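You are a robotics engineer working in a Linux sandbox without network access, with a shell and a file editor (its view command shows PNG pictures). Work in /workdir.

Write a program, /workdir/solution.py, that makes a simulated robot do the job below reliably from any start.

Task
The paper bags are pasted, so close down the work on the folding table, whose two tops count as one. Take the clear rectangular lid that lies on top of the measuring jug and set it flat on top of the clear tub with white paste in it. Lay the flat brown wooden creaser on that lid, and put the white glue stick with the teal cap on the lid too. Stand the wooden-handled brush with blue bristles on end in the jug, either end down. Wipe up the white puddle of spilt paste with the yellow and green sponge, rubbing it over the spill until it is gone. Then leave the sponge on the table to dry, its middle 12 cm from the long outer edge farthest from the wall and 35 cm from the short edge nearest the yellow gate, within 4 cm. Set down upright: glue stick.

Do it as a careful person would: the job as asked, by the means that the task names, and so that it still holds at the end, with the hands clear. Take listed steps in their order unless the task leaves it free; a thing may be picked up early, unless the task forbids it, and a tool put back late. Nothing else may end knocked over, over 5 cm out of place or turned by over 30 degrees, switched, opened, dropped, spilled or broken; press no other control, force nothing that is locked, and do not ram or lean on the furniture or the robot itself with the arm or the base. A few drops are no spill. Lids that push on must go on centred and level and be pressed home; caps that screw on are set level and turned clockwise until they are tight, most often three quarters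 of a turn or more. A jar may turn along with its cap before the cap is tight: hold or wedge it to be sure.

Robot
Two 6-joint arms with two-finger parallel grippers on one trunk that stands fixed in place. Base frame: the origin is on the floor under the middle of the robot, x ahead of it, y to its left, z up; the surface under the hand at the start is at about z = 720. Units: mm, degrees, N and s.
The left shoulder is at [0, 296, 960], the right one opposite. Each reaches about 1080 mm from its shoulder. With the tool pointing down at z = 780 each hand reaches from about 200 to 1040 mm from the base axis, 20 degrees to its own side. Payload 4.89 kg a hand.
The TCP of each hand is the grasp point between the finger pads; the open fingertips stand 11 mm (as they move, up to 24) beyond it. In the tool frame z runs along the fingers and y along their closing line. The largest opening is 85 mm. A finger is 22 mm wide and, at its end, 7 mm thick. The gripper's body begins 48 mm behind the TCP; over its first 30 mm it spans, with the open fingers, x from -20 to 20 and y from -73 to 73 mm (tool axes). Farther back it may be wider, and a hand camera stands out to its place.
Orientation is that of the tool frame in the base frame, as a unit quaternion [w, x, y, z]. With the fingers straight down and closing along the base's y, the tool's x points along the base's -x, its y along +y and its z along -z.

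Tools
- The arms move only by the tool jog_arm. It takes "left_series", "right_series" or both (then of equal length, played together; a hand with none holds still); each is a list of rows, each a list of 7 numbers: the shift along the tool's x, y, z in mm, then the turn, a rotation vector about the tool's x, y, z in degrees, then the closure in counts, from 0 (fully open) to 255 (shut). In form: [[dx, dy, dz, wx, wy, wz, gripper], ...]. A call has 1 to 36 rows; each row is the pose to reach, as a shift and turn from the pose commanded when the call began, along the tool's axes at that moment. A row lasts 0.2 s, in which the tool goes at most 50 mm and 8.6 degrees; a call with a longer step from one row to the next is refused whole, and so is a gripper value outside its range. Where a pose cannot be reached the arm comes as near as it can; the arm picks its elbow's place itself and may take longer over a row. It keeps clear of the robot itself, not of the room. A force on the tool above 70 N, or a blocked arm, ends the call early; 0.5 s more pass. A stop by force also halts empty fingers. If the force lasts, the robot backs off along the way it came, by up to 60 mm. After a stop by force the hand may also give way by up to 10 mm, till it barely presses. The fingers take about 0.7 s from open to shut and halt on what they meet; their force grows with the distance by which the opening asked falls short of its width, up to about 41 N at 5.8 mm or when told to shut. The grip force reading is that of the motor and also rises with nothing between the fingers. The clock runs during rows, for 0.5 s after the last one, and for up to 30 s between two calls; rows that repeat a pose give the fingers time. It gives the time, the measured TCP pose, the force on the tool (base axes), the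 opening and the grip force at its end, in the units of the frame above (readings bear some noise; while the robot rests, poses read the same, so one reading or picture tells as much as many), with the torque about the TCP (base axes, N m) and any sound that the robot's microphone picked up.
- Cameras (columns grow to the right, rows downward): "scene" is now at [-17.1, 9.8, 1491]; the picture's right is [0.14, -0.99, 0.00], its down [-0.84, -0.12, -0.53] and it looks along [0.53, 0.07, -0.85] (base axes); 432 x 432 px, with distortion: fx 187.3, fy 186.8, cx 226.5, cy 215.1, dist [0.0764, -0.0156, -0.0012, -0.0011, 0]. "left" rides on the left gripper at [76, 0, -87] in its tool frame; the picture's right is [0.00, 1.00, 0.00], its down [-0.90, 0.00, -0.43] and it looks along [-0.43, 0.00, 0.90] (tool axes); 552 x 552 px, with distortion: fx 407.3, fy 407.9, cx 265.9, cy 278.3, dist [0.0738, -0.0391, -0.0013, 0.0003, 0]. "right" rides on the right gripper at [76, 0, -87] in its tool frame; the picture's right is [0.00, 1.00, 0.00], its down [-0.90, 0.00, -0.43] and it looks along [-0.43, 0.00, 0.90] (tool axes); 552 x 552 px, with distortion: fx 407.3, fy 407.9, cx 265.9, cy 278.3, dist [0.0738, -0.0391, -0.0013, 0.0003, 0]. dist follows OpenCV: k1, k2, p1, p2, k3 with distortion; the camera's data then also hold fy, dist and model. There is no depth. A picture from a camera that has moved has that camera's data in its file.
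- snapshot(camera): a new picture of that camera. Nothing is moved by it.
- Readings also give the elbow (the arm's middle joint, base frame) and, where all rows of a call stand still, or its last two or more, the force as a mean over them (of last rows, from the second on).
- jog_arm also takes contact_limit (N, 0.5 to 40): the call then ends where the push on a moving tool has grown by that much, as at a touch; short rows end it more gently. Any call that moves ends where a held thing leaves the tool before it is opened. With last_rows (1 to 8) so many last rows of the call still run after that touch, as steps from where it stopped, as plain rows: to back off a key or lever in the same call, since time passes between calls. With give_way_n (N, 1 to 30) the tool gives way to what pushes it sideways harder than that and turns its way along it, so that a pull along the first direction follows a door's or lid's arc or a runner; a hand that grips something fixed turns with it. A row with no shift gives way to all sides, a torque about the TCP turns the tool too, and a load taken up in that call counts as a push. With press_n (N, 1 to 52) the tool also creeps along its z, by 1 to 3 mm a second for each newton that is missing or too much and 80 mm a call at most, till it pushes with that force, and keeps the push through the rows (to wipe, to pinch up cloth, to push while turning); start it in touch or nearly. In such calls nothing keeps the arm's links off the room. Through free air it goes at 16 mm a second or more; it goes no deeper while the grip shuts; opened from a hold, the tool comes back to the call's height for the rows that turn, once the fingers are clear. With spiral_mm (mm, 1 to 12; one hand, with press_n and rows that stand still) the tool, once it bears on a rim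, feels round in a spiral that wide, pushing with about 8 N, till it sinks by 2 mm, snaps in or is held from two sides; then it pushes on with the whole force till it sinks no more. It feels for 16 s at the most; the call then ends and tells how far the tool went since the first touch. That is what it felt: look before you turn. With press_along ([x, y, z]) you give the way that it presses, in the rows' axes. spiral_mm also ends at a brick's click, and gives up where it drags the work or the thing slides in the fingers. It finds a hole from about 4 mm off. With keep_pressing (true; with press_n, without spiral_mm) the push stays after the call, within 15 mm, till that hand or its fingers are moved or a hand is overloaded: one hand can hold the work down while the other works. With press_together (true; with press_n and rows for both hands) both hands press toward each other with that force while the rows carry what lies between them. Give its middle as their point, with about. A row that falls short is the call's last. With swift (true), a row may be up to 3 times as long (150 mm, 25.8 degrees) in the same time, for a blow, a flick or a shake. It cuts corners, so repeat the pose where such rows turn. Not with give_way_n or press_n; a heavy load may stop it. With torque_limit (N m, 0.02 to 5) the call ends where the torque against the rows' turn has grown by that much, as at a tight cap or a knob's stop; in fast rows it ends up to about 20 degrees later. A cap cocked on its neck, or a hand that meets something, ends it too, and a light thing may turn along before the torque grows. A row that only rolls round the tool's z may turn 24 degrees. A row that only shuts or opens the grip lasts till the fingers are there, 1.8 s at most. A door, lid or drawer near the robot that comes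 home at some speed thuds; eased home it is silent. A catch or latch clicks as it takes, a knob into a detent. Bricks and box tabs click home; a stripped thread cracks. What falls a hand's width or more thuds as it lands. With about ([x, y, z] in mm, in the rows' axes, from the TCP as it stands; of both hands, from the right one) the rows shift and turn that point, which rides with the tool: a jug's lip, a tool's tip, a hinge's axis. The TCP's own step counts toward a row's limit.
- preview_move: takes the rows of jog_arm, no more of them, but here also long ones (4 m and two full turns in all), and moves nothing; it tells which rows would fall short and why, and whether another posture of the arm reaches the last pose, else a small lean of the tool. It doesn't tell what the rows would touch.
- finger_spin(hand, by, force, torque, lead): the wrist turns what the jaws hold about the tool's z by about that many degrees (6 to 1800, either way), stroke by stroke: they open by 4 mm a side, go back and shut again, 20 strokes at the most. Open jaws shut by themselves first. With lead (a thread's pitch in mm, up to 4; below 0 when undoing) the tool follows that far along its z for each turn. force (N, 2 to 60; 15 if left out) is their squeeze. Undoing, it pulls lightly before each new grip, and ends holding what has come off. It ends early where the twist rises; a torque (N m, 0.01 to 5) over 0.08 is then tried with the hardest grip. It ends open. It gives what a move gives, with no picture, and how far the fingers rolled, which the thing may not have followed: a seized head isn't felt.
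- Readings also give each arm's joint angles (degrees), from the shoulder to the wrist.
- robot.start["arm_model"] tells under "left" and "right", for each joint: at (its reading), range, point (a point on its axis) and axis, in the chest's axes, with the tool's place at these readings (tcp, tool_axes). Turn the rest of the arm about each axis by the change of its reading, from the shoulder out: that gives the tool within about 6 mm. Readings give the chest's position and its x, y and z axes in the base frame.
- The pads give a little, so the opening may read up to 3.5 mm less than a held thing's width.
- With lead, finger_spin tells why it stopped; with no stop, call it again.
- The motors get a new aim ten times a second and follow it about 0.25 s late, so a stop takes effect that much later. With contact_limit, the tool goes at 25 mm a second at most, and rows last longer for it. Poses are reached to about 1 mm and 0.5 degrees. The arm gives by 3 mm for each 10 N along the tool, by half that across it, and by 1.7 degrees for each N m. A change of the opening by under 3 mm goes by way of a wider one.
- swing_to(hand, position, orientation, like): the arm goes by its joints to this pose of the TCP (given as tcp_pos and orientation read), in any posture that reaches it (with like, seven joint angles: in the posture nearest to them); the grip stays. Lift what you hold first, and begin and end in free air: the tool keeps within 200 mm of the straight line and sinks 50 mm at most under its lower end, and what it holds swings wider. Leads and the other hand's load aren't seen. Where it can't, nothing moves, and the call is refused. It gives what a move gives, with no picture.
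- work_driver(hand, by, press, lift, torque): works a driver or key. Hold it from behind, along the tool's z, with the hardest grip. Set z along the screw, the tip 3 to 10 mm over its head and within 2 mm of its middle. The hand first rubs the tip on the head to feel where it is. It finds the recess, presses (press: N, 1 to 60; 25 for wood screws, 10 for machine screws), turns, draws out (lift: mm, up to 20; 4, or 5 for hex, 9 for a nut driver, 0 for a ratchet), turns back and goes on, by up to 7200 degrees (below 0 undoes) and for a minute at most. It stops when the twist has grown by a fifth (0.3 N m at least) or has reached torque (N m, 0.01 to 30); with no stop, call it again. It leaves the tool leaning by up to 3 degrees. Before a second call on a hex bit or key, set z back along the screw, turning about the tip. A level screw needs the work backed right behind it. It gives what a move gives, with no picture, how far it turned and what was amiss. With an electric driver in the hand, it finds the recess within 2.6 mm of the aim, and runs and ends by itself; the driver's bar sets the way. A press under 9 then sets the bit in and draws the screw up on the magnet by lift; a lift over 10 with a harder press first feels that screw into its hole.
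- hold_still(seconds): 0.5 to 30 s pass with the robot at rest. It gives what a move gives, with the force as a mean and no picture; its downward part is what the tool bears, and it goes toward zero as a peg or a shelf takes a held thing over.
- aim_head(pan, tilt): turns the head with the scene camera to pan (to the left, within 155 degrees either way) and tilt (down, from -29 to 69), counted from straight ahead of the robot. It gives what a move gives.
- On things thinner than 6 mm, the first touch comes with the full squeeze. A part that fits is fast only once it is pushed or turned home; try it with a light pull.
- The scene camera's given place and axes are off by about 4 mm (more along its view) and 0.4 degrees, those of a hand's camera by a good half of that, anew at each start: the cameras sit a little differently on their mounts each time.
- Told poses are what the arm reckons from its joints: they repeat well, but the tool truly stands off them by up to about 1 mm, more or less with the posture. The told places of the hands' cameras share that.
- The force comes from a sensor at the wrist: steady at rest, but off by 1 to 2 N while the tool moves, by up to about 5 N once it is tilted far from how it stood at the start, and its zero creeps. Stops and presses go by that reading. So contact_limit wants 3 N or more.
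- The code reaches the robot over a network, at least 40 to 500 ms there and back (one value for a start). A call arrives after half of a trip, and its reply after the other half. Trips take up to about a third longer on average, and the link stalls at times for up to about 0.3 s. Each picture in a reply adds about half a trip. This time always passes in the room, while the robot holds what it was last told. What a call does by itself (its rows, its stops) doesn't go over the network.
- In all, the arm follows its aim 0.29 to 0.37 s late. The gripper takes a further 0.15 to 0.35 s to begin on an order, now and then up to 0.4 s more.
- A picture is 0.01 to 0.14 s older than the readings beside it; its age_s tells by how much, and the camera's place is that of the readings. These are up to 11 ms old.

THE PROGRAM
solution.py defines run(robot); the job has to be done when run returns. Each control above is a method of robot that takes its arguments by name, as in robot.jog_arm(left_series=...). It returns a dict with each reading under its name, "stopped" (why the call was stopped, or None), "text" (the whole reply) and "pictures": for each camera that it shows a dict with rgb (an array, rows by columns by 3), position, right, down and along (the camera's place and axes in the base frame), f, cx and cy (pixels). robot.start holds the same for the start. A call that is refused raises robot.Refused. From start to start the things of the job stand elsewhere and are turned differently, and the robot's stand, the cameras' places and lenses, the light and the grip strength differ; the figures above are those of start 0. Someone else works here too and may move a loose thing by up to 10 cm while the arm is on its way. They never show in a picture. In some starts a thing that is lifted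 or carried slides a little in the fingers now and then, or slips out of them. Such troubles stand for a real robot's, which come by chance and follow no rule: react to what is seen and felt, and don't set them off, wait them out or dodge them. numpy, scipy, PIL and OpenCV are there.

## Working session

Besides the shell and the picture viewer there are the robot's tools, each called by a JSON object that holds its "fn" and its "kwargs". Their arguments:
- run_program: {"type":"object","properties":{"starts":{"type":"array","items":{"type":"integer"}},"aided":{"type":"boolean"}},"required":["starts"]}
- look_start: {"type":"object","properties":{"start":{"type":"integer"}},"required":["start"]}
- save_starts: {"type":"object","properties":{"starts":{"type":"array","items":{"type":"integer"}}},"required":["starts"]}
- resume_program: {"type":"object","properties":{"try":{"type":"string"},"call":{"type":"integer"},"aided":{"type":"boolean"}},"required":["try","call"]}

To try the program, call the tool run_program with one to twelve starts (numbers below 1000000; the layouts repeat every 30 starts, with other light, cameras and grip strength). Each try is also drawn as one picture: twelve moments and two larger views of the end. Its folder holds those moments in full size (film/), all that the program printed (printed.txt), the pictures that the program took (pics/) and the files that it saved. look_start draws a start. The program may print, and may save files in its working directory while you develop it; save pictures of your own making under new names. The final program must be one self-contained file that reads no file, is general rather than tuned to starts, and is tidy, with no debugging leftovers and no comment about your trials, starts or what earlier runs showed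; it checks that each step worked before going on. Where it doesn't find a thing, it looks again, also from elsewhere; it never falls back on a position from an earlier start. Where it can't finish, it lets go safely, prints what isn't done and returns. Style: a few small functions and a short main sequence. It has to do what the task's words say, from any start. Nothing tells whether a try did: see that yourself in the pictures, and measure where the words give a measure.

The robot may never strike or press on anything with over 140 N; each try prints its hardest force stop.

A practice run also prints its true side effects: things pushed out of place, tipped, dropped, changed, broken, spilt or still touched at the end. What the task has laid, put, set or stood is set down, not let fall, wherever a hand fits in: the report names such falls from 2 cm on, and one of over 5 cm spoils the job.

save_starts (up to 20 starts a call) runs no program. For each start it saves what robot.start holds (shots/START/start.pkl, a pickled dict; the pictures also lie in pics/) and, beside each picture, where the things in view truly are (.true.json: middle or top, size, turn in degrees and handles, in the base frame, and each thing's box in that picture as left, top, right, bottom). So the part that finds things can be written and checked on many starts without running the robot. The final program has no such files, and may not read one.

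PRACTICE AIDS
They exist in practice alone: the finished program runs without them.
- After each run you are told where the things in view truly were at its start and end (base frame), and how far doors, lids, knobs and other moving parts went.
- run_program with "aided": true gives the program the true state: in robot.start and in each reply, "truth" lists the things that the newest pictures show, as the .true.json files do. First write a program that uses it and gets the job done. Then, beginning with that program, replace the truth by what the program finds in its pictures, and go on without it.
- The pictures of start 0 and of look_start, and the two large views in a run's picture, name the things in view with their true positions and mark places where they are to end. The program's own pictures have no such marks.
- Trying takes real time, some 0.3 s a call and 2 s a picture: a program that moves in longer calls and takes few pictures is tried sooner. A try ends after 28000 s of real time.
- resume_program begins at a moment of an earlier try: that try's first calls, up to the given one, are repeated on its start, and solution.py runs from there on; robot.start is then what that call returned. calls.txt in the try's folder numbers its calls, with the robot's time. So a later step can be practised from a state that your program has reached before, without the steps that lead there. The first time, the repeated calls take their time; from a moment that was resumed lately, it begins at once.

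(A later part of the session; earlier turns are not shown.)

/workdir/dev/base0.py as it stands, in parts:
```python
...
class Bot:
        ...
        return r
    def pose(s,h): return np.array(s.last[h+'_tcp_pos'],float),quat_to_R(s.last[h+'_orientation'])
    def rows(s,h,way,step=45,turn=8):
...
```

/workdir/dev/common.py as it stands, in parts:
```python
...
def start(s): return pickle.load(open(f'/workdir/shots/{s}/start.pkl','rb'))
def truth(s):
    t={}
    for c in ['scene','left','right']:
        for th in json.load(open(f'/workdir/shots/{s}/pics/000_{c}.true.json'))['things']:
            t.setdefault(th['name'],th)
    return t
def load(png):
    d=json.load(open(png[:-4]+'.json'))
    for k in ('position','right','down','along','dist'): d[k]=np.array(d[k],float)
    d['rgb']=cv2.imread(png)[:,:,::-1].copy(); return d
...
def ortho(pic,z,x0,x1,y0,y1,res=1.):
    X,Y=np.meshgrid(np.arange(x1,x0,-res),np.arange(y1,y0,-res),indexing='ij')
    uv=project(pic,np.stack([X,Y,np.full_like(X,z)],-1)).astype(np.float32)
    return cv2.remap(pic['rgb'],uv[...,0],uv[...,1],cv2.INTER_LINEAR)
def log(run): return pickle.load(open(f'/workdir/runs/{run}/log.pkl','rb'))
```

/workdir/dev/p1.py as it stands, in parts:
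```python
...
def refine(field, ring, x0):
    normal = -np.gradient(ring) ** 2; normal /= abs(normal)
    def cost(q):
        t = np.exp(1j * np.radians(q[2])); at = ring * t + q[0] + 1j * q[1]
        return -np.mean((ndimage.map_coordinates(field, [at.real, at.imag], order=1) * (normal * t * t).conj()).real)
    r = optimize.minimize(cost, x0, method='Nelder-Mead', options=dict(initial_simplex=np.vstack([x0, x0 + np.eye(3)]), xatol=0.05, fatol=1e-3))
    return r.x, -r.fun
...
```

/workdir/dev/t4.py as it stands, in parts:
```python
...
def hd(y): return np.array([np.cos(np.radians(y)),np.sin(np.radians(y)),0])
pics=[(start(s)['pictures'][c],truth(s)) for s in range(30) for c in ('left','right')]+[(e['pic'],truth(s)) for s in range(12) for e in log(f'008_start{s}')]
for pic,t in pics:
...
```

View /workdir/dev/a.png

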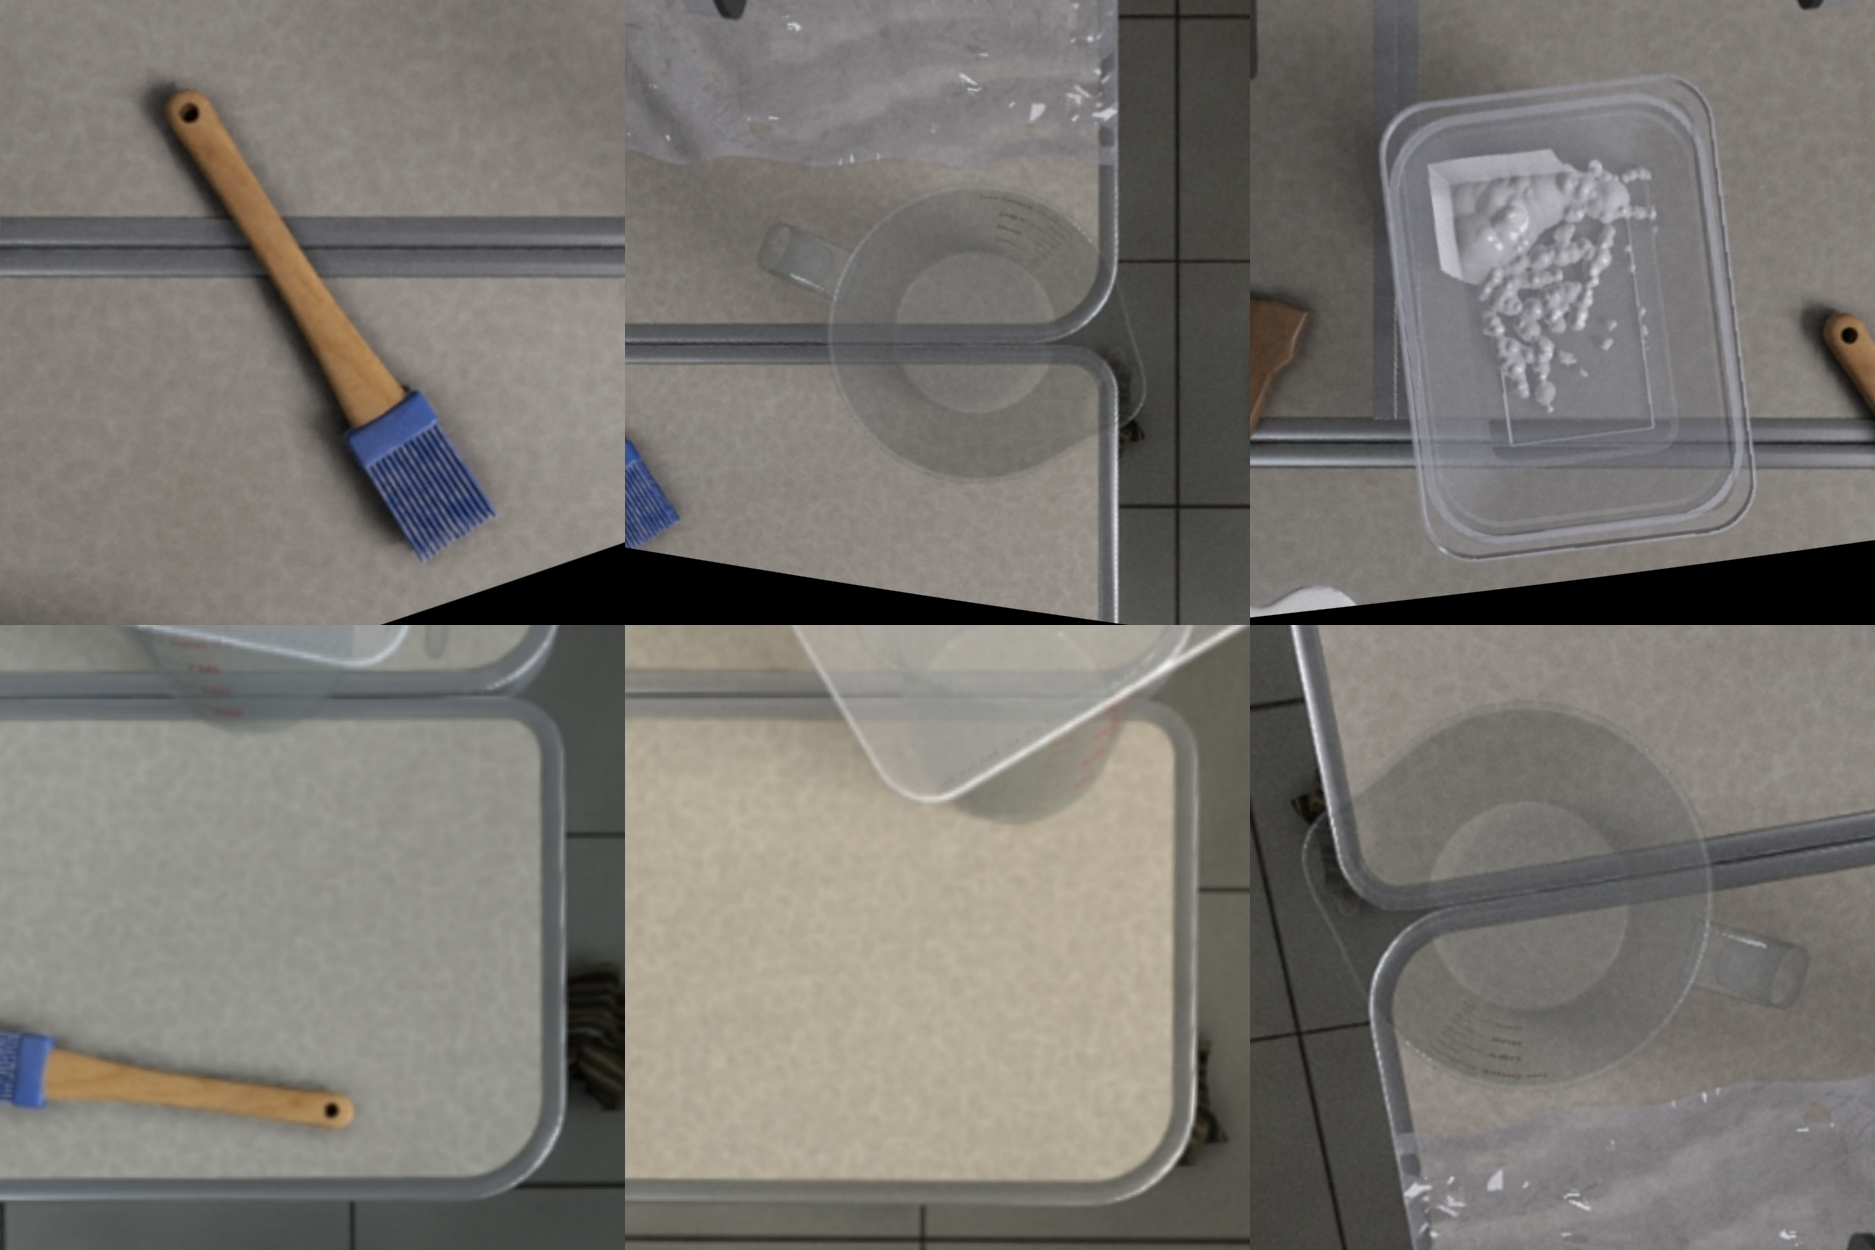

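```bash
cd /workdir/dev && cat > p2.py <<'E'
import itertools
import cv2
import numpy as np
from scipy import fft, ndimage, optimize
from scipy.spatial.transform import Rotation

TABLE = 720.0

def unit(degrees):
    return np.exp(1j * np.radians(degrees))

def flat(place):
    return complex(place[0], place[1])

def solid(xy, z):
    xy, z = np.broadcast_arrays(xy, z)
    return np.stack([xy.real, xy.imag, z], -1)

def tip(opening):
    return np.sqrt(57.15 ** 2 - (opening / 2 - 6.4) ** 2) - 33.1

def hand_boxes(opening):
    y, z = opening / 2, tip(opening)
    left = np.array([[[-12, y, z - 38], [12, y + 9, z]], [[-20, y, -60], [20, y + 30, z - 38]]])
    rest = [[[-20, -73, -78], [20, 73, -48]], [[-45, -55, -250], [45, 55, -78]], [[40, -25, -115], [100, 25, -65]]]
    return np.concatenate([left, left * [1, -1, 1], rest])

def rounded(length, width, radius, gap=2.0):
    turn = unit(np.arange(0.5, 361))
    ring = radius * turn + (length / 2 - radius) * np.sign(turn.real) + 1j * (width / 2 - radius) * np.sign(turn.imag)
    run = np.r_[0, np.cumsum(abs(np.diff(ring)))]
    return np.interp(np.arange(0, run[-1], gap), run, ring)

P = dict(fg=0.01, fc=0.006, sig=0.8, blur=1.0, rs=1.3, rf=0.01)
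class View:
    def __init__(self, picture, fingers):
        self.eye = np.asarray(picture["position"], float)
        self.axes = np.array([picture[k] for k in ("right", "down", "along")], float)
        self.lens = np.array([[picture["f"], 0, picture["cx"]], [0, picture["fy"], picture["cy"]], [0, 0, 1]])
        self.dist = np.asarray(picture["dist"], float)
        self.tone = np.log(cv2.GaussianBlur(picture["rgb"].astype(np.float32), (0, 0), 0.6) + 8)
        red, green, blue = np.moveaxis(self.tone, 2, 0)
        tint, lit = red - green + 1j * (blue - green), green >= np.median(green)
        tint -= np.median(tint.real[lit]) + 1j * np.median(tint.imag[lit])
        self.hue = np.where(abs(tint) > 0.19, np.angle(tint, deg=True) % 360, 0)
        hidden = np.pad(np.zeros(np.subtract(green.shape, 4), np.uint8), 2, constant_values=1)
        for corners in fingers:
            cv2.fillConvexPoly(hidden, cv2.convexHull(self.pixels(corners).astype(np.int32)), 1)
        self.hidden = hidden > 0
        self.tone[self.hidden] = np.nan

    def pixels(self, points):
        d = (np.asarray(points, float) - self.eye) @ self.axes.T
        x, y = np.moveaxis(np.clip(d[..., :2] / np.maximum(d[..., 2:], 1e-3), -1.2, 1.2), -1, 0)
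        k1, k2, p1, p2, k3 = self.dist
        r = np.minimum(x * x + y * y, 1.3)
        g = 1 + r * (k1 + r * (k2 + r * k3))
        bent = np.stack([x * g + 2 * p1 * x * y + p2 * (r + 2 * x * x), y * g + p1 * (r + 2 * y * y) + 2 * p2 * x * y], -1)
        return (bent * np.diag(self.lens)[:2] + self.lens[:2, 2]).astype(np.float32)

    def cast(self, pixels, z):
        level = cv2.undistortPoints(np.asarray(pixels, float).reshape(-1, 1, 2), self.lens, self.dist)[:, 0]
        x, y, down = (np.c_[level, np.ones(len(level))] @ self.axes).T
        return flat(self.eye) + (x + 1j * y) * (z - self.eye[2]) / np.minimum(down, -0.05)

    def plan(self, centre, half, z):
        steps = np.arange(-half, half)
        grid = self.pixels(solid(centre + steps[:, None] + 1j * steps, z))
        return cv2.remap(self.tone, grid, None, cv2.INTER_LINEAR, borderValue=(np.nan,) * 3)

    def blobs(self, mask):
        mask = ndimage.binary_opening(ndimage.binary_closing(mask, iterations=2))
        near_hidden = ndimage.binary_dilation(self.hidden, iterations=2)
        contours = cv2.findContours(mask.astype(np.uint8), cv2.RETR_EXTERNAL, cv2.CHAIN_APPROX_NONE)[0]
        return [c[:, 0] for c in contours if len(c) > 30 and not near_hidden[c[:, 0, 1], c[:, 0, 0]].any()]

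def line_field(plan, bright):
    plan = cv2.GaussianBlur(plan, (0, 0), P['sig'])
    field, power = 0, 1
    for channel in (plan.mean(2) / P['fg'], (plan[..., 2] - plan[..., 0]) / P['fc']):
        gx, gy = np.nan_to_num(np.gradient(channel))
        field, power = field + (gx + 1j * gy) ** 2, power + gx ** 2 + gy ** 2
    field = ndimage.gaussian_filter(field, P['blur']) / ndimage.gaussian_filter(power, P['blur'])
    if bright:
        xx, xy, yy = np.nan_to_num([ndimage.gaussian_filter(plan[..., 2], P['rs'], (2 - k, k), truncate=3) for k in range(3)])
        ridge = (yy - xx - 2j * xy) * (xx + yy < 0) / P['rf']
        field = (1-bright)*field + bright*ridge / np.sqrt(1 + abs(ridge) ** 2)
    return field

def match_outline(view, rings, yaws, centre, radius, bright=0, all=False):
    half = fft.next_fast_len(int(radius + max(abs(r).max() for r, _ in rings)) // 2 * 1 + 4) * 2
    fields = [line_field(view.plan(centre, half, z), bright) for _, z in rings]
    normals = [-np.exp(2j * np.angle(np.gradient(ring))) for ring, _ in rings]
    spectra = [fft.fft2(ndimage.gaussian_filter(f, 1.2)[::2, ::2].astype(np.complex64)) for f in fields]
    scores = []
    for turn in unit(yaws):
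        total = 0
        for (ring, _), normal, spectrum in zip(rings, normals, spectra):
            stamp, at = np.zeros_like(spectrum), np.round(ring * turn / 2)
            np.add.at(stamp, (at.real.astype(int), at.imag.astype(int)), normal * turn ** 2 / len(ring))
            total = total + spectrum * fft.fft2(stamp).conj()
        scores.append(fft.ifft2(total).real)
    steps = np.arange(-half, half, 2)
    best = np.max(scores, 0) * (np.hypot(steps[:, None], steps) <= radius)
    peaks = np.argwhere((best == ndimage.maximum_filter(best, 5)) & (best > 0))
    peaks = peaks[np.argsort(-best[tuple(peaks.T)])[:3]]

    def misfit(q):
        turn, total = unit(q[2]), 0
        for (ring, _), normal, field in zip(rings, normals, fields):
            at = ring * turn + flat(q) + half * (1 + 1j)
            total -= np.mean(ndimage.map_coordinates(field, [at.real, at.imag], order=1) / (normal * turn ** 2)).real
        return total / len(rings)
    found = []
    for i, j in peaks:
        q = np.array([steps[i], steps[j], yaws[np.argmax([s[i, j] for s in scores])]], float)
        fit = optimize.minimize(misfit, q, method="Nelder-Mead", options=dict(initial_simplex=np.vstack([q, q + np.eye(3)]), xatol=0.05, fatol=1e-3))
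        found.append((-fit.fun, centre + flat(fit.x), fit.x[2]))
    found.sort(key=lambda f: -f[0])
    return found if all else found[0]

def match_solid(view, hues, shape, z):
    ways, turns = unit(np.arange(0, 360, 10)), unit(np.arange(0, 360, 1.5))
    eye, scale = flat(view.eye), (view.eye[2] - z) / (view.eye[2] - z - shape[:, 2])
    found = [(np.inf, 0j, 0)]
    for blob in view.blobs(np.any([(view.hue > low) & (view.hue < high) for low, high in hues], 0)):
        seen = view.cast(blob, z)
        extent, centres = (seen[:, None] / ways).real.max(0), np.full(len(turns), seen.mean())
        for _ in range(4):
            shadow = eye + (centres[:, None] + turns[:, None] * (shape[:, 0] + 1j * shape[:, 1]) - eye) * scale
            gap = extent - (shadow[..., None] / ways).real.max(1)
            centres += 2 * (gap * ways).mean(1) / scale.mean()
        error = np.sqrt((gap ** 2).mean(1)); k = error.argmin()
        found.append((error[k], centres[k], np.angle(turns[k], deg=True), gap[k].mean(), gap[k].std()))
    return sorted(found, key=lambda f: f[0])

def prism(outline, low, high):
    return np.vstack([solid(np.asarray(outline), low), solid(np.asarray(outline), high)])

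def finger_corners(pos, R, opening):
    c = np.array([list(itertools.product(*b.T)) for b in hand_boxes(opening)[:4]]).reshape(2, -1, 3)
    return pos + c @ R.T
def axes(yaw, pitch):
    return Rotation.from_euler("ZY", [yaw, -pitch], degrees=True).as_matrix() * [-1, 1, -1]
def ev(e): return View(e['pic'], finger_corners(e['pose'][:3], axes(*e['pose'][3:]), e['width']))
def sv(d, c): return View(d['pictures'][c], finger_corners(np.array(d[c+'_tcp_pos']), axes(0,0), 85))
E
cat > t5.py <<'E'
from common import *
from p2 import *
L=log('009_start0'); ims=[]
for i in (0,1,3,9,15,20,21,29):
    v=ev(L[i]); im=L[i]['pic']['rgb'].copy(); im[v.hidden]=im[v.hidden]//2+[100,0,0]; ims.append(cv2.resize(im,(400,400)))
for s in (3,7,15,22):
    d=start(s); v=sv(d,'left'); im=d['pictures']['left']['rgb'].copy(); im[v.hidden]=im[v.hidden]//2+[100,0,0]; ims.append(cv2.resize(im,(400,400)))
cv2.imwrite('a.png',np.vstack([np.hstack(ims[i:i+4]) for i in (0,4,8)])[:,:,::-1])
cre=np.array([(31.8,21.6),(26.6,35),(15.5,42.1),(2.4,41.8),(-16.8,30),(-38.4,12.7),(-19.8,-12.3),(-16.3,-22.7),(-12.3,-26.6),(-8.8,-31.6),(-0.7,-43.7),(11.1,-32.7),(24.8,-12.2),(31.2,4.4)])@[1,1j]
K={'wooden creaser':([(303,335)],prism(cre,0,6)),
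   'glue stick':([(155,192)],prism(12.4*unit(np.arange(0,360,30)),56,96)),
   'sponge':([(192,288)],prism(rounded(90,60,8,6),4,32)),
   'paste brush':([(95,140),(292,325)],prism([-103+8j,-103-8j,103+18j,103-18j,50+18j,50-18j],2,9))}
views=[(f's{s}{c[0]}',sv(start(s),c),truth(s)) for s in range(30) for c in ('left','right')]+[(f'8_{s}_{i}',ev(e),truth(s)) for s in range(12) for i,e in enumerate(log(f'008_start{s}'))]+[(f'9_{i}',ev(L[i]),truth(0)) for i in (5,6,7,8,12,13,14,19,27,28)]
for n,(h,sh) in K.items():
    T=[];F=[]
    for tag,v,t in views:
        c=flat(t[n]['centre'])
        for f in match_solid(v,h,sh,720)[:-1]:
            if abs(f[1]-c)<20:
                d=(f[1]-c)/unit(t[n].get('yaw',0)); T.append((f[0],d.real,d.imag,(f[2]-t[n].get('yaw',0)+180)%360-180,f[3],f[4],tag))
            else: F.append((round(f[0],1),tag,np.round(f[1])))
    a=np.array([x[:6] for x in T]); print(n,len(T)); print(np.round(np.percentile(a,[0,10,50,90,100],axis=0),1))
    print(' worst',[(round(x[0],1),x[6]) for x in sorted(T)[-6:]]); print(' false',sorted(F,key=lambda f:f[0])[:6])
E
time python t5.py
```

```text
wooden creaser 67
[[ 0.6 -2.3 -2.7 -3.5 -3.1  0.4]
 [ 1.  -0.8 -1.6 -1.7 -2.6  0.5]
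 [ 2.   3.3  1.4  0.  -1.9  0.7]
 [ 2.8  7.2  4.9  0.7 -0.8  0.9]
 [ 3.3  9.7  9.9  1.5 -0.4  1.2]]
 worst [(np.float64(2.9), '8_0_3'), (np.float64(2.9), '8_9_0'), (np.float64(3.0), '8_6_0'), (np.float64(3.0), '8_7_0'), (np.float64(3.2), 's23l'), (np.float64(3.3), 's17l')]
 false [(np.float64(3.4), '8_3_5', np.complex128(732-810j)), (np.float64(10.4), '8_5_1', np.complex128(496-339j)), (np.float64(10.6), 's12r', np.complex128(486-362j)), (np.float64(12.7), 's23r', np.complex128(514-243j)), (np.float64(14.0), 's14r', np.complex128(462-289j)), (np.float64(14.2), '8_5_5', np.complex128(499-350j))]
glue stick 62
[[ 1.100e+00 -8.800e+00 -6.300e+00 -1.800e+02 -6.900e+00  4.000e-01]
 [ 1.600e+00 -3.800e+00 -3.700e+00 -1.676e+02 -2.700e+00  6.000e-01]
 [ 2.000e+00 -1.000e-01 -1.000e-01 -1.300e+01 -1.900e+00  8.000e-01]
 [ 2.900e+00  3.800e+00  4.000e+00  1.549e+02 -1.400e+00  1.100e+00]
 [ 7.900e+00  8.700e+00  6.300e+00  1.790e+02 -9.000e-01  4.000e+00]]
 worst [(np.float64(2.9), 's14l'), (np.float64(3.1), '8_4_6'), (np.float64(3.1), 's16l'), (np.float64(3.2), '8_1_6'), (np.float64(3.3), 's17l'), (np.float64(7.9), 's22l')]
 false [(np.float64(2.9), '8_4_1', np.complex128(501-521j)), (np.float64(3.2), '8_0_1', np.complex128(480-545j)), (np.float64(3.2), '8_10_1', np.complex128(483-560j)), (np.float64(4.0), 's16r', np.complex128(516-493j)), (np.float64(4.1), '8_3_1', np.complex128(517-543j)), (np.float64(4.5), 's23r', np.complex128(564-573j))]
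sponge 47
[[   2.7   -4.7   -5.6 -178.5    2.6    0.3]
 [   3.1   -3.    -4.  -158.7    3.     0.4]
 [   3.3   -0.6   -2.3   -4.5    3.2    0.5]
 [   4.     2.3    1.9  115.2    4.     0.7]
 [   6.4    5.8    4.1  162.     5.6    3.2]]
 worst [(np.float64(3.9), 's19r'), (np.float64(4.2), '8_7_5'), (np.float64(4.3), '8_3_4'), (np.float64(4.3), '8_4_4'), (np.float64(4.5), '8_7_4'), (np.float64(6.4), '8_5_4')]
 false [(np.float64(12.4), 's21r', np.complex128(458-516j)), (np.float64(15.9), '8_3_5', np.complex128(648-553j)), (np.float64(16.2), '8_5_5', np.complex128(602-530j)), (np.float64(21.5), '8_1_1', np.complex128(460-540j)), (np.float64(21.7), '8_7_1', np.complex128(464-545j)), (np.float64(21.9), 's14r', np.complex128(533-601j))]
paste brush 46
[[  1.   -6.5  -5.   -1.5 -55.6   0.8]
 [  1.1  -4.5  -4.3  -0.5  -1.5   0.9]
 [  1.4  -1.1   0.3   0.   -0.9   1. ]
 [  1.8   3.7   2.4   1.   -0.4   1.2]
 [ 59.8  12.9   5.3   4.    0.3  22.1]]
 worst [(np.float64(1.8), '8_11_3'), (np.float64(1.8), 's1r'), (np.float64(1.9), 's25r'), (np.float64(2.0), '8_1_1'), (np.float64(2.1), '8_0_1'), (np.float64(59.8), '8_5_5')]
 false [(np.float64(9.8), '8_7_2', np.complex128(1133+181j)), (np.float64(10.7), 's25l', np.complex128(1075+130j)), (np.float64(10.9), 's7l', np.complex128(1132+182j)), (np.float64(11.1), 's15l', np.complex128(1131+130j)), (np.float64(11.3), 's13l', np.complex128(1131+124j)), (np.float64(11.5), 's3l', np.complex128(1181+123j))]
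real	0m25.624s
user	0m24.063s
sys	0m1.672s
```

View /workdir/dev/a.png

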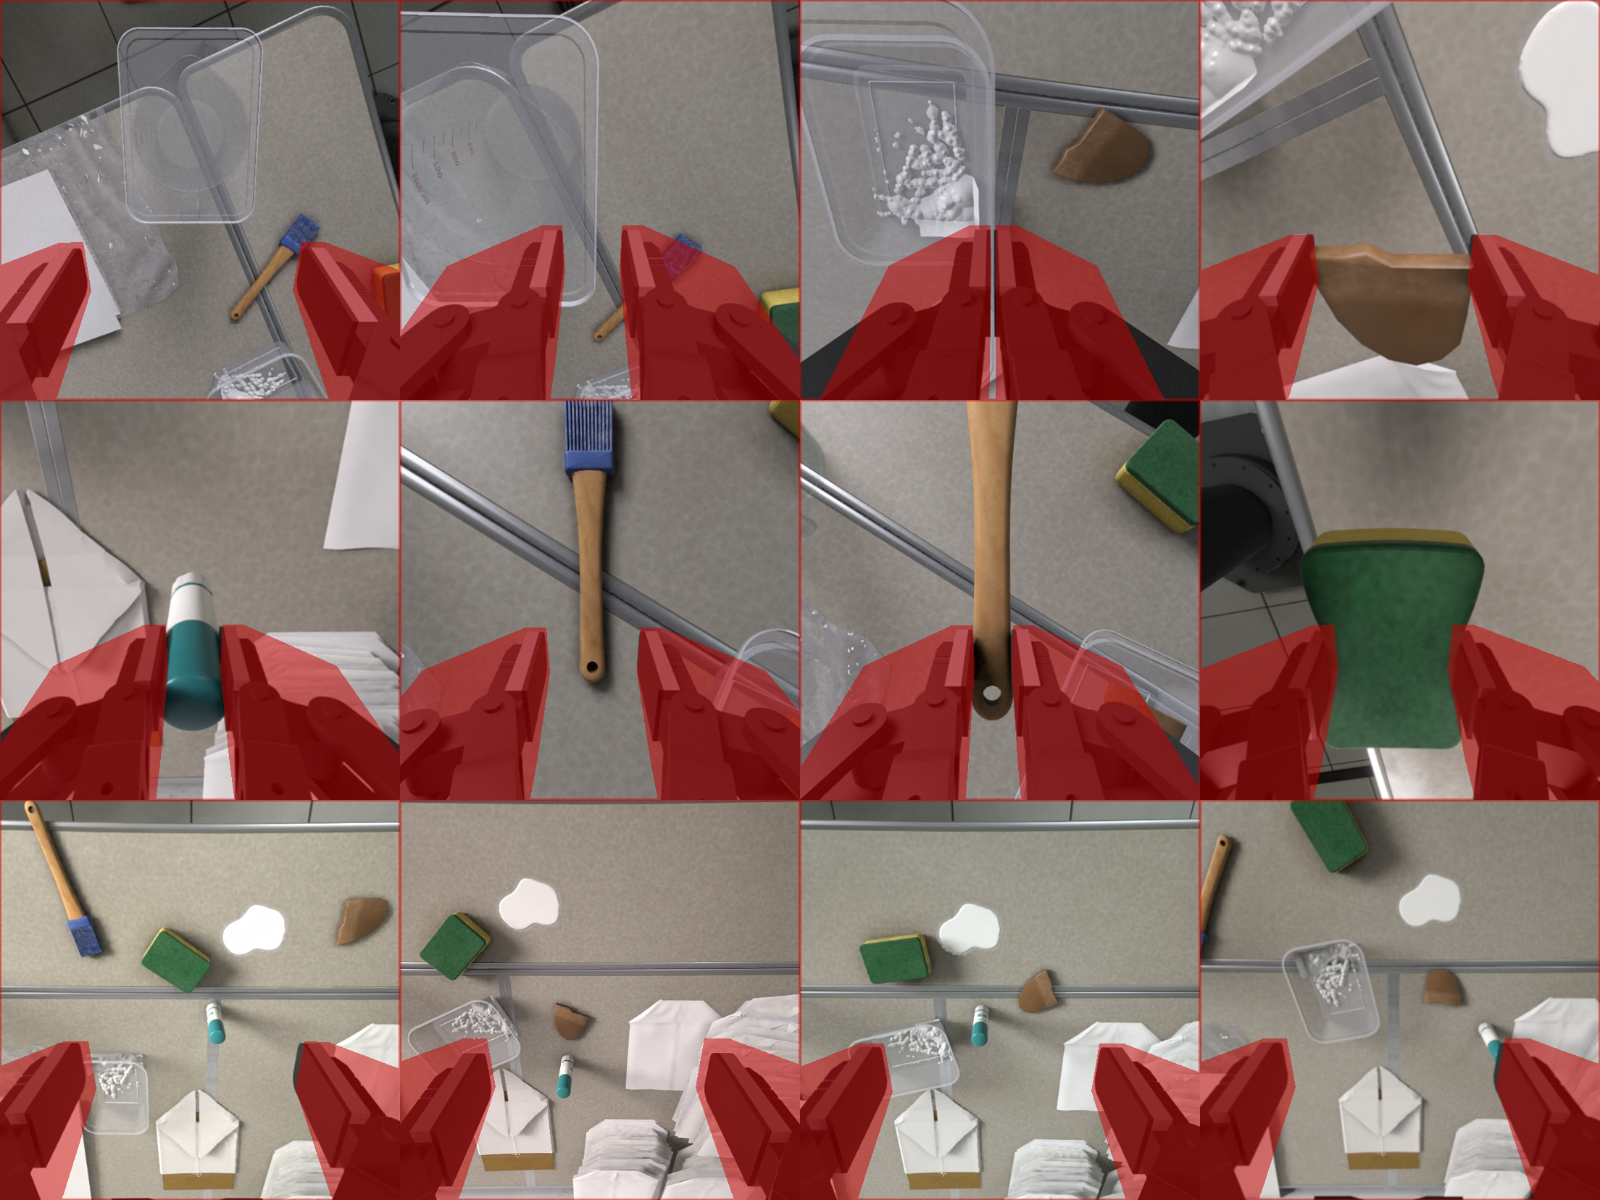

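```bash
cd /workdir/dev && cat > t6.py <<'E'
from common import *
from p2 import *
import sys,time
np.set_printoptions(suppress=True,linewidth=200)
L=log('009_start0')
def end(ring): return ring[ring.imag<450]
def U(inset):
    r=np.roll(rounded(250-2*inset,1200-2*inset,42-inset,3)+125+600j,0); k=np.argmax(r.imag); r=np.roll(r,-k); return r[r.imag<400]-125-200j
M={'tub lid':([(rounded(181,132,21),871.5)],np.arange(0,180,3.)),'paste tub':([(rounded(172,127,29),773)],np.arange(0,180,3.)),
   'table':([(U(0),720),(U(11),720)],np.arange(-10,10.1,1))}
def ev_(n,idx,bright,rad):
    T=[];F=[];t0=time.time();k=0
    for s in range(12):
        t=truth(s); lg=log(f'008_start{s}')
        c=flat(t[n]['centre']) if n!='table' else flat(t['folding table']['top'])-427-600j+125+200j
        for i in idx:
            v=ev(lg[i]); rings,yaws=M[n]
            mid=v.cast([[276,220]],rings[0][1])[0] if rad>150 else c+30+20j
            fs=match_outline(v,rings,yaws,mid,rad,bright,all=True);k+=1
            tr=[f for f in fs if abs(f[1]-c)<12 and abs((f[2]-(t[n]['yaw'] if n in t else 0)+90)%180-90)<5]
            fa=[f for f in fs if not any(f is g for g in tr)]
            vis=np.isfinite(cv2.remap(v.tone[...,0],v.pixels(solid(rings[0][0]*unit(t[n]['yaw'] if n in t else 0)+c,rings[0][1]))[None],None,cv2.INTER_NEAREST,borderValue=np.nan)).mean()
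            if vis>0.3: T.append((s,i,round(vis,2),round(tr[0][0],2) if tr else 0,round(abs(tr[0][1]-c),1) if tr else -1,round(fa[0][0],2) if fa else 0))
            F.append(fa[0][0] if fa else 0)
    print(n,'bright',bright,'time',round((time.time()-t0)/k,2),'false max',np.round(sorted(F)[-4:],2))
    print('  ',' '.join(f'{s}/{i}:v{v} {a} e{e} f{f} |' for s,i,v,a,e,f in T))
if __name__=='__main__':
    for b in (0.5,1.0):
        ev_('tub lid',(1,4),b,260); ev_('paste tub',(3,4),b,300)
        ev_('tub lid',(5,),b,120); ev_('paste tub',(6,),b,120)
    ev_('table',(1,),0,250)
E
time python t6.py
```

```text
tub lid bright 0.5 time 0.52 false max [0.69 0.7  0.7  0.75]
   0/1:v1.0 0.87 e4.7 f0.52 | 1/1:v1.0 0.91 e3.1 f0.75 | 2/1:v1.0 0.83 e2.8 f0.67 | 2/4:v0.55 0 e-1 f0.47 | 3/1:v1.0 0.86 e0.6 f0.56 | 3/4:v0.31 0 e-1 f0.41 | 4/1:v0.82 0 e-1 f0.69 | 4/4:v0.72 0.6 e2.7 f0.46 | 5/1:v1.0 0.88 e0.5 f0.55 | 5/4:v0.41 0 e-1 f0.51 | 6/1:v1.0 0.82 e2.9 f0.64 | 7/1:v0.39 0 e-1 f0.7 | 7/4:v1.0 0.85 e2.9 f0.43 | 8/1:v0.34 0 e-1 f0.7 | 8/4:v1.0 0.87 e1.2 f0.44 | 9/1:v1.0 0.86 e3.9 f0.52 | 9/4:v0.48 0 e-1 f0.48 | 10/1:v1.0 0.83 e2.5 f0.48 | 10/4:v0.31 0 e-1 f0.45 | 11/1:v1.0 0.86 e4.4 f0.52 | 11/4:v0.39 0 e-1 f0.48 |
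paste tub bright 0.5 time 0.53 false max [0.53 0.55 0.56 0.58]
   0/3:v1.0 0.93 e4.7 f0.43 | 0/4:v1.0 0.95 e4.7 f0.53 | 1/3:v1.0 0.92 e3.6 f0.53 | 1/4:v1.0 0.94 e4.1 f0.49 | 2/3:v1.0 0.89 e4.7 f0.43 | 2/4:v1.0 0.96 e2.8 f0 | 3/3:v1.0 0 e-1 f0.47 | 3/4:v1.0 0.87 e2.6 f0.4 | 4/3:v1.0 0.86 e5.5 f0 | 4/4:v1.0 0.95 e2.1 f0.55 | 5/3:v1.0 0.89 e1.8 f0.41 | 5/4:v1.0 0.96 e0.8 f0.43 | 6/3:v0.49 0 e-1 f0.44 | 6/4:v1.0 0.94 e1.5 f0.45 | 7/3:v1.0 0.89 e1.1 f0.45 | 7/4:v1.0 0.91 e4.4 f0.58 | 8/3:v1.0 0.84 e3.9 f0.41 | 8/4:v1.0 0.89 e2.8 f0.5 | 9/3:v1.0 0.95 e3.6 f0.46 | 9/4:v1.0 0.96 e2.4 f0.56 | 10/3:v1.0 0.89 e1.2 f0 | 10/4:v1.0 0.95 e3.0 f0.46 | 11/3:v1.0 0.86 e1.7 f0.44 | 11/4:v1.0 0.92 e5.6 f0.44 |
tub lid bright 0.5 time 0.2 false max [0.42 0.45 0.46 0.5 ]
   0/5:v1.0 0.8 e3.5 f0.4 | 1/5:v1.0 0.92 e2.4 f0.42 | 2/5:v1.0 0.85 e2.8 f0.5 | 3/5:v1.0 0.75 e3.9 f0.41 | 4/5:v1.0 0.65 e4.4 f0.4 | 5/5:v1.0 0.89 e0.7 f0.4 | 6/5:v1.0 0.9 e1.5 f0.4 | 7/5:v1.0 0.68 e3.7 f0.46 | 8/5:v1.0 0.83 e4.1 f0.38 | 9/5:v1.0 0.89 e4.2 f0 | 10/5:v1.0 0.82 e2.3 f0.45 | 11/5:v1.0 0.82 e3.5 f0.4 |
paste tub bright 0.5 time 0.12 false max [0.51 0.51 0.53 0.62]
   0/6:v1.0 0.96 e3.3 f0.51 | 1/6:v1.0 0.96 e2.8 f0.51 | 2/6:v1.0 0.92 e2.3 f0.62 | 3/6:v1.0 0.93 e1.5 f0.4 | 4/6:v1.0 0.95 e2.0 f0.53 | 5/6:v1.0 0.97 e0.7 f0.47 | 6/6:v1.0 0.96 e1.5 f0.45 | 7/6:v1.0 0.85 e4.7 f0.48 | 8/6:v1.0 0.96 e2.6 f0.51 | 9/6:v1.0 0.96 e1.4 f0.49 | 10/6:v1.0 0.97 e1.8 f0.45 | 11/6:v1.0 0.87 e2.7 f0.48 |
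tub lid bright 1.0 time 0.47 false max [0.63 0.64 0.65 0.66]
   0/1:v1.0 0.88 e4.6 f0.44 | 1/1:v1.0 0 e-1 f0.65 | 2/1:v1.0 0 e-1 f0.63 | 2/4:v0.55 0 e-1 f0.49 | 3/1:v1.0 0.84 e0.6 f0.52 | 3/4:v0.31 0 e-1 f0.41 | 4/1:v0.82 0 e-1 f0.64 | 4/4:v0.72 0.6 e2.5 f0.42 | 5/1:v1.0 0.87 e0.5 f0.5 | 5/4:v0.41 0 e-1 f0.41 | 6/1:v1.0 0.76 e2.9 f0.56 | 7/1:v0.39 0 e-1 f0.62 | 7/4:v1.0 0.86 e2.9 f0.42 | 8/1:v0.34 0 e-1 f0.66 | 8/4:v1.0 0.84 e1.1 f0.42 | 9/1:v1.0 0.82 e4.0 f0.47 | 9/4:v0.48 0 e-1 f0.43 | 10/1:v1.0 0.81 e2.5 f0.42 | 10/4:v0.31 0 e-1 f0.43 | 11/1:v1.0 0 e-1 f0.47 | 11/4:v0.39 0 e-1 f0.45 |
paste tub bright 1.0 time 0.67 false max [0.48 0.49 0.5  0.52]
   0/3:v1.0 0.93 e5.2 f0.38 | 0/4:v1.0 0.96 e4.9 f0.48 | 1/3:v1.0 0.93 e3.1 f0.44 | 1/4:v1.0 0.93 e4.2 f0.39 | 2/3:v1.0 0.91 e5.2 f0.41 | 2/4:v1.0 0.95 e2.8 f0 | 3/3:v1.0 0 e-1 f0.45 | 3/4:v1.0 0.88 e2.8 f0.38 | 4/3:v1.0 0.84 e5.9 f0.44 | 4/4:v1.0 0.96 e1.4 f0.49 | 5/3:v1.0 0.85 e2.0 f0.4 | 5/4:v1.0 0.97 e0.9 f0.46 | 6/3:v0.49 0 e-1 f0.4 | 6/4:v1.0 0.94 e1.5 f0.38 | 7/3:v1.0 0.92 e1.1 f0.41 | 7/4:v1.0 0.92 e4.4 f0.41 | 8/3:v1.0 0.87 e4.1 f0.42 | 8/4:v1.0 0.89 e2.3 f0.44 | 9/3:v1.0 0.96 e4.1 f0.44 | 9/4:v1.0 0.96 e2.4 f0.52 | 10/3:v1.0 0.92 e0.9 f0.5 | 10/4:v1.0 0.96 e3.2 f0.38 | 11/3:v1.0 0.86 e1.7 f0.39 | 11/4:v1.0 0.9 e5.6 f0.38 |
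tub lid bright 1.0 time 0.22 false max [0.4  0.41 0.44 0.48]
   0/5:v1.0 0.78 e3.5 f0.36 | 1/5:v1.0 0.92 e2.5 f0.4 | 2/5:v1.0 0.79 e2.8 f0.32 | 3/5:v1.0 0.66 e3.9 f0.35 | 4/5:v1.0 0.51 e4.5 f0.36 | 5/5:v1.0 0.89 e0.8 f0.41 | 6/5:v1.0 0.88 e1.5 f0.48 | 7/5:v1.0 0.57 e3.8 f0.44 | 8/5:v1.0 0.79 e4.1 f0.36 | 9/5:v1.0 0.89 e4.2 f0.36 | 10/5:v1.0 0.77 e2.2 f0.37 | 11/5:v1.0 0.76 e3.6 f0.34 |
paste tub bright 1.0 time 0.18 false max [0.48 0.49 0.51 0.58]
   0/6:v1.0 0.98 e3.6 f0.47 | 1/6:v1.0 0.96 e2.8 f0.44 | 2/6:v1.0 0.88 e2.3 f0.58 | 3/6:v1.0 0.91 e1.5 f0.45 | 4/6:v1.0 0.95 e1.9 f0.39 | 5/6:v1.0 0.98 e0.8 f0.45 | 6/6:v1.0 0.96 e1.5 f0.47 | 7/6:v1.0 0.76 e4.8 f0.48 | 8/6:v1.0 0.97 e2.5 f0.49 | 9/6:v1.0 0.96 e1.4 f0.47 | 10/6:v1.0 0.97 e2.2 f0.46 | 11/6:v1.0 0.77 e2.7 f0.51 |
table bright 0 time 0.93 false max [0.73 0.73 0.75 0.84]
   0/1:v1.0 0.82 e4.9 f0.65 | 1/1:v1.0 0.82 e2.5 f0.73 | 2/1:v0.94 0.72 e1.4 f0.62 | 3/1:v0.94 0.73 e3.0 f0.65 | 4/1:v1.0 0.91 e2.6 f0.75 | 5/1:v1.0 0.82 e1.0 f0.71 | 6/1:v0.94 0.71 e1.4 f0.61 | 7/1:v1.0 0.9 e6.3 f0.73 | 8/1:v0.89 0.81 e1.3 f0.67 | 9/1:v1.0 0.92 e2.2 f0.7 | 10/1:v1.0 0.79 e2.8 f0.59 | 11/1:v1.0 0.87 e2.4 f0.84 |
real	1m13.432s
user	1m6.404s
sys	0m7.556s
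```

```bash
cd /workdir/dev && python - <<'E'
from common import *
ims=[]
for s in (1,3,4,7,8,10):
    e=log(f'008_start{s}')[5]; c=truth(s)['tub lid']['centre']
    ims.append(ortho(e['pic'],871,c[0]-125,c[0]+125,c[1]-125,c[1]+125,0.4))
cv2.imwrite('/workdir/dev/a.png',np.vstack([np.hstack(ims[:3]),np.hstack(ims[3:])])[:,:,::-1])
E
```

```text
(no output)
```

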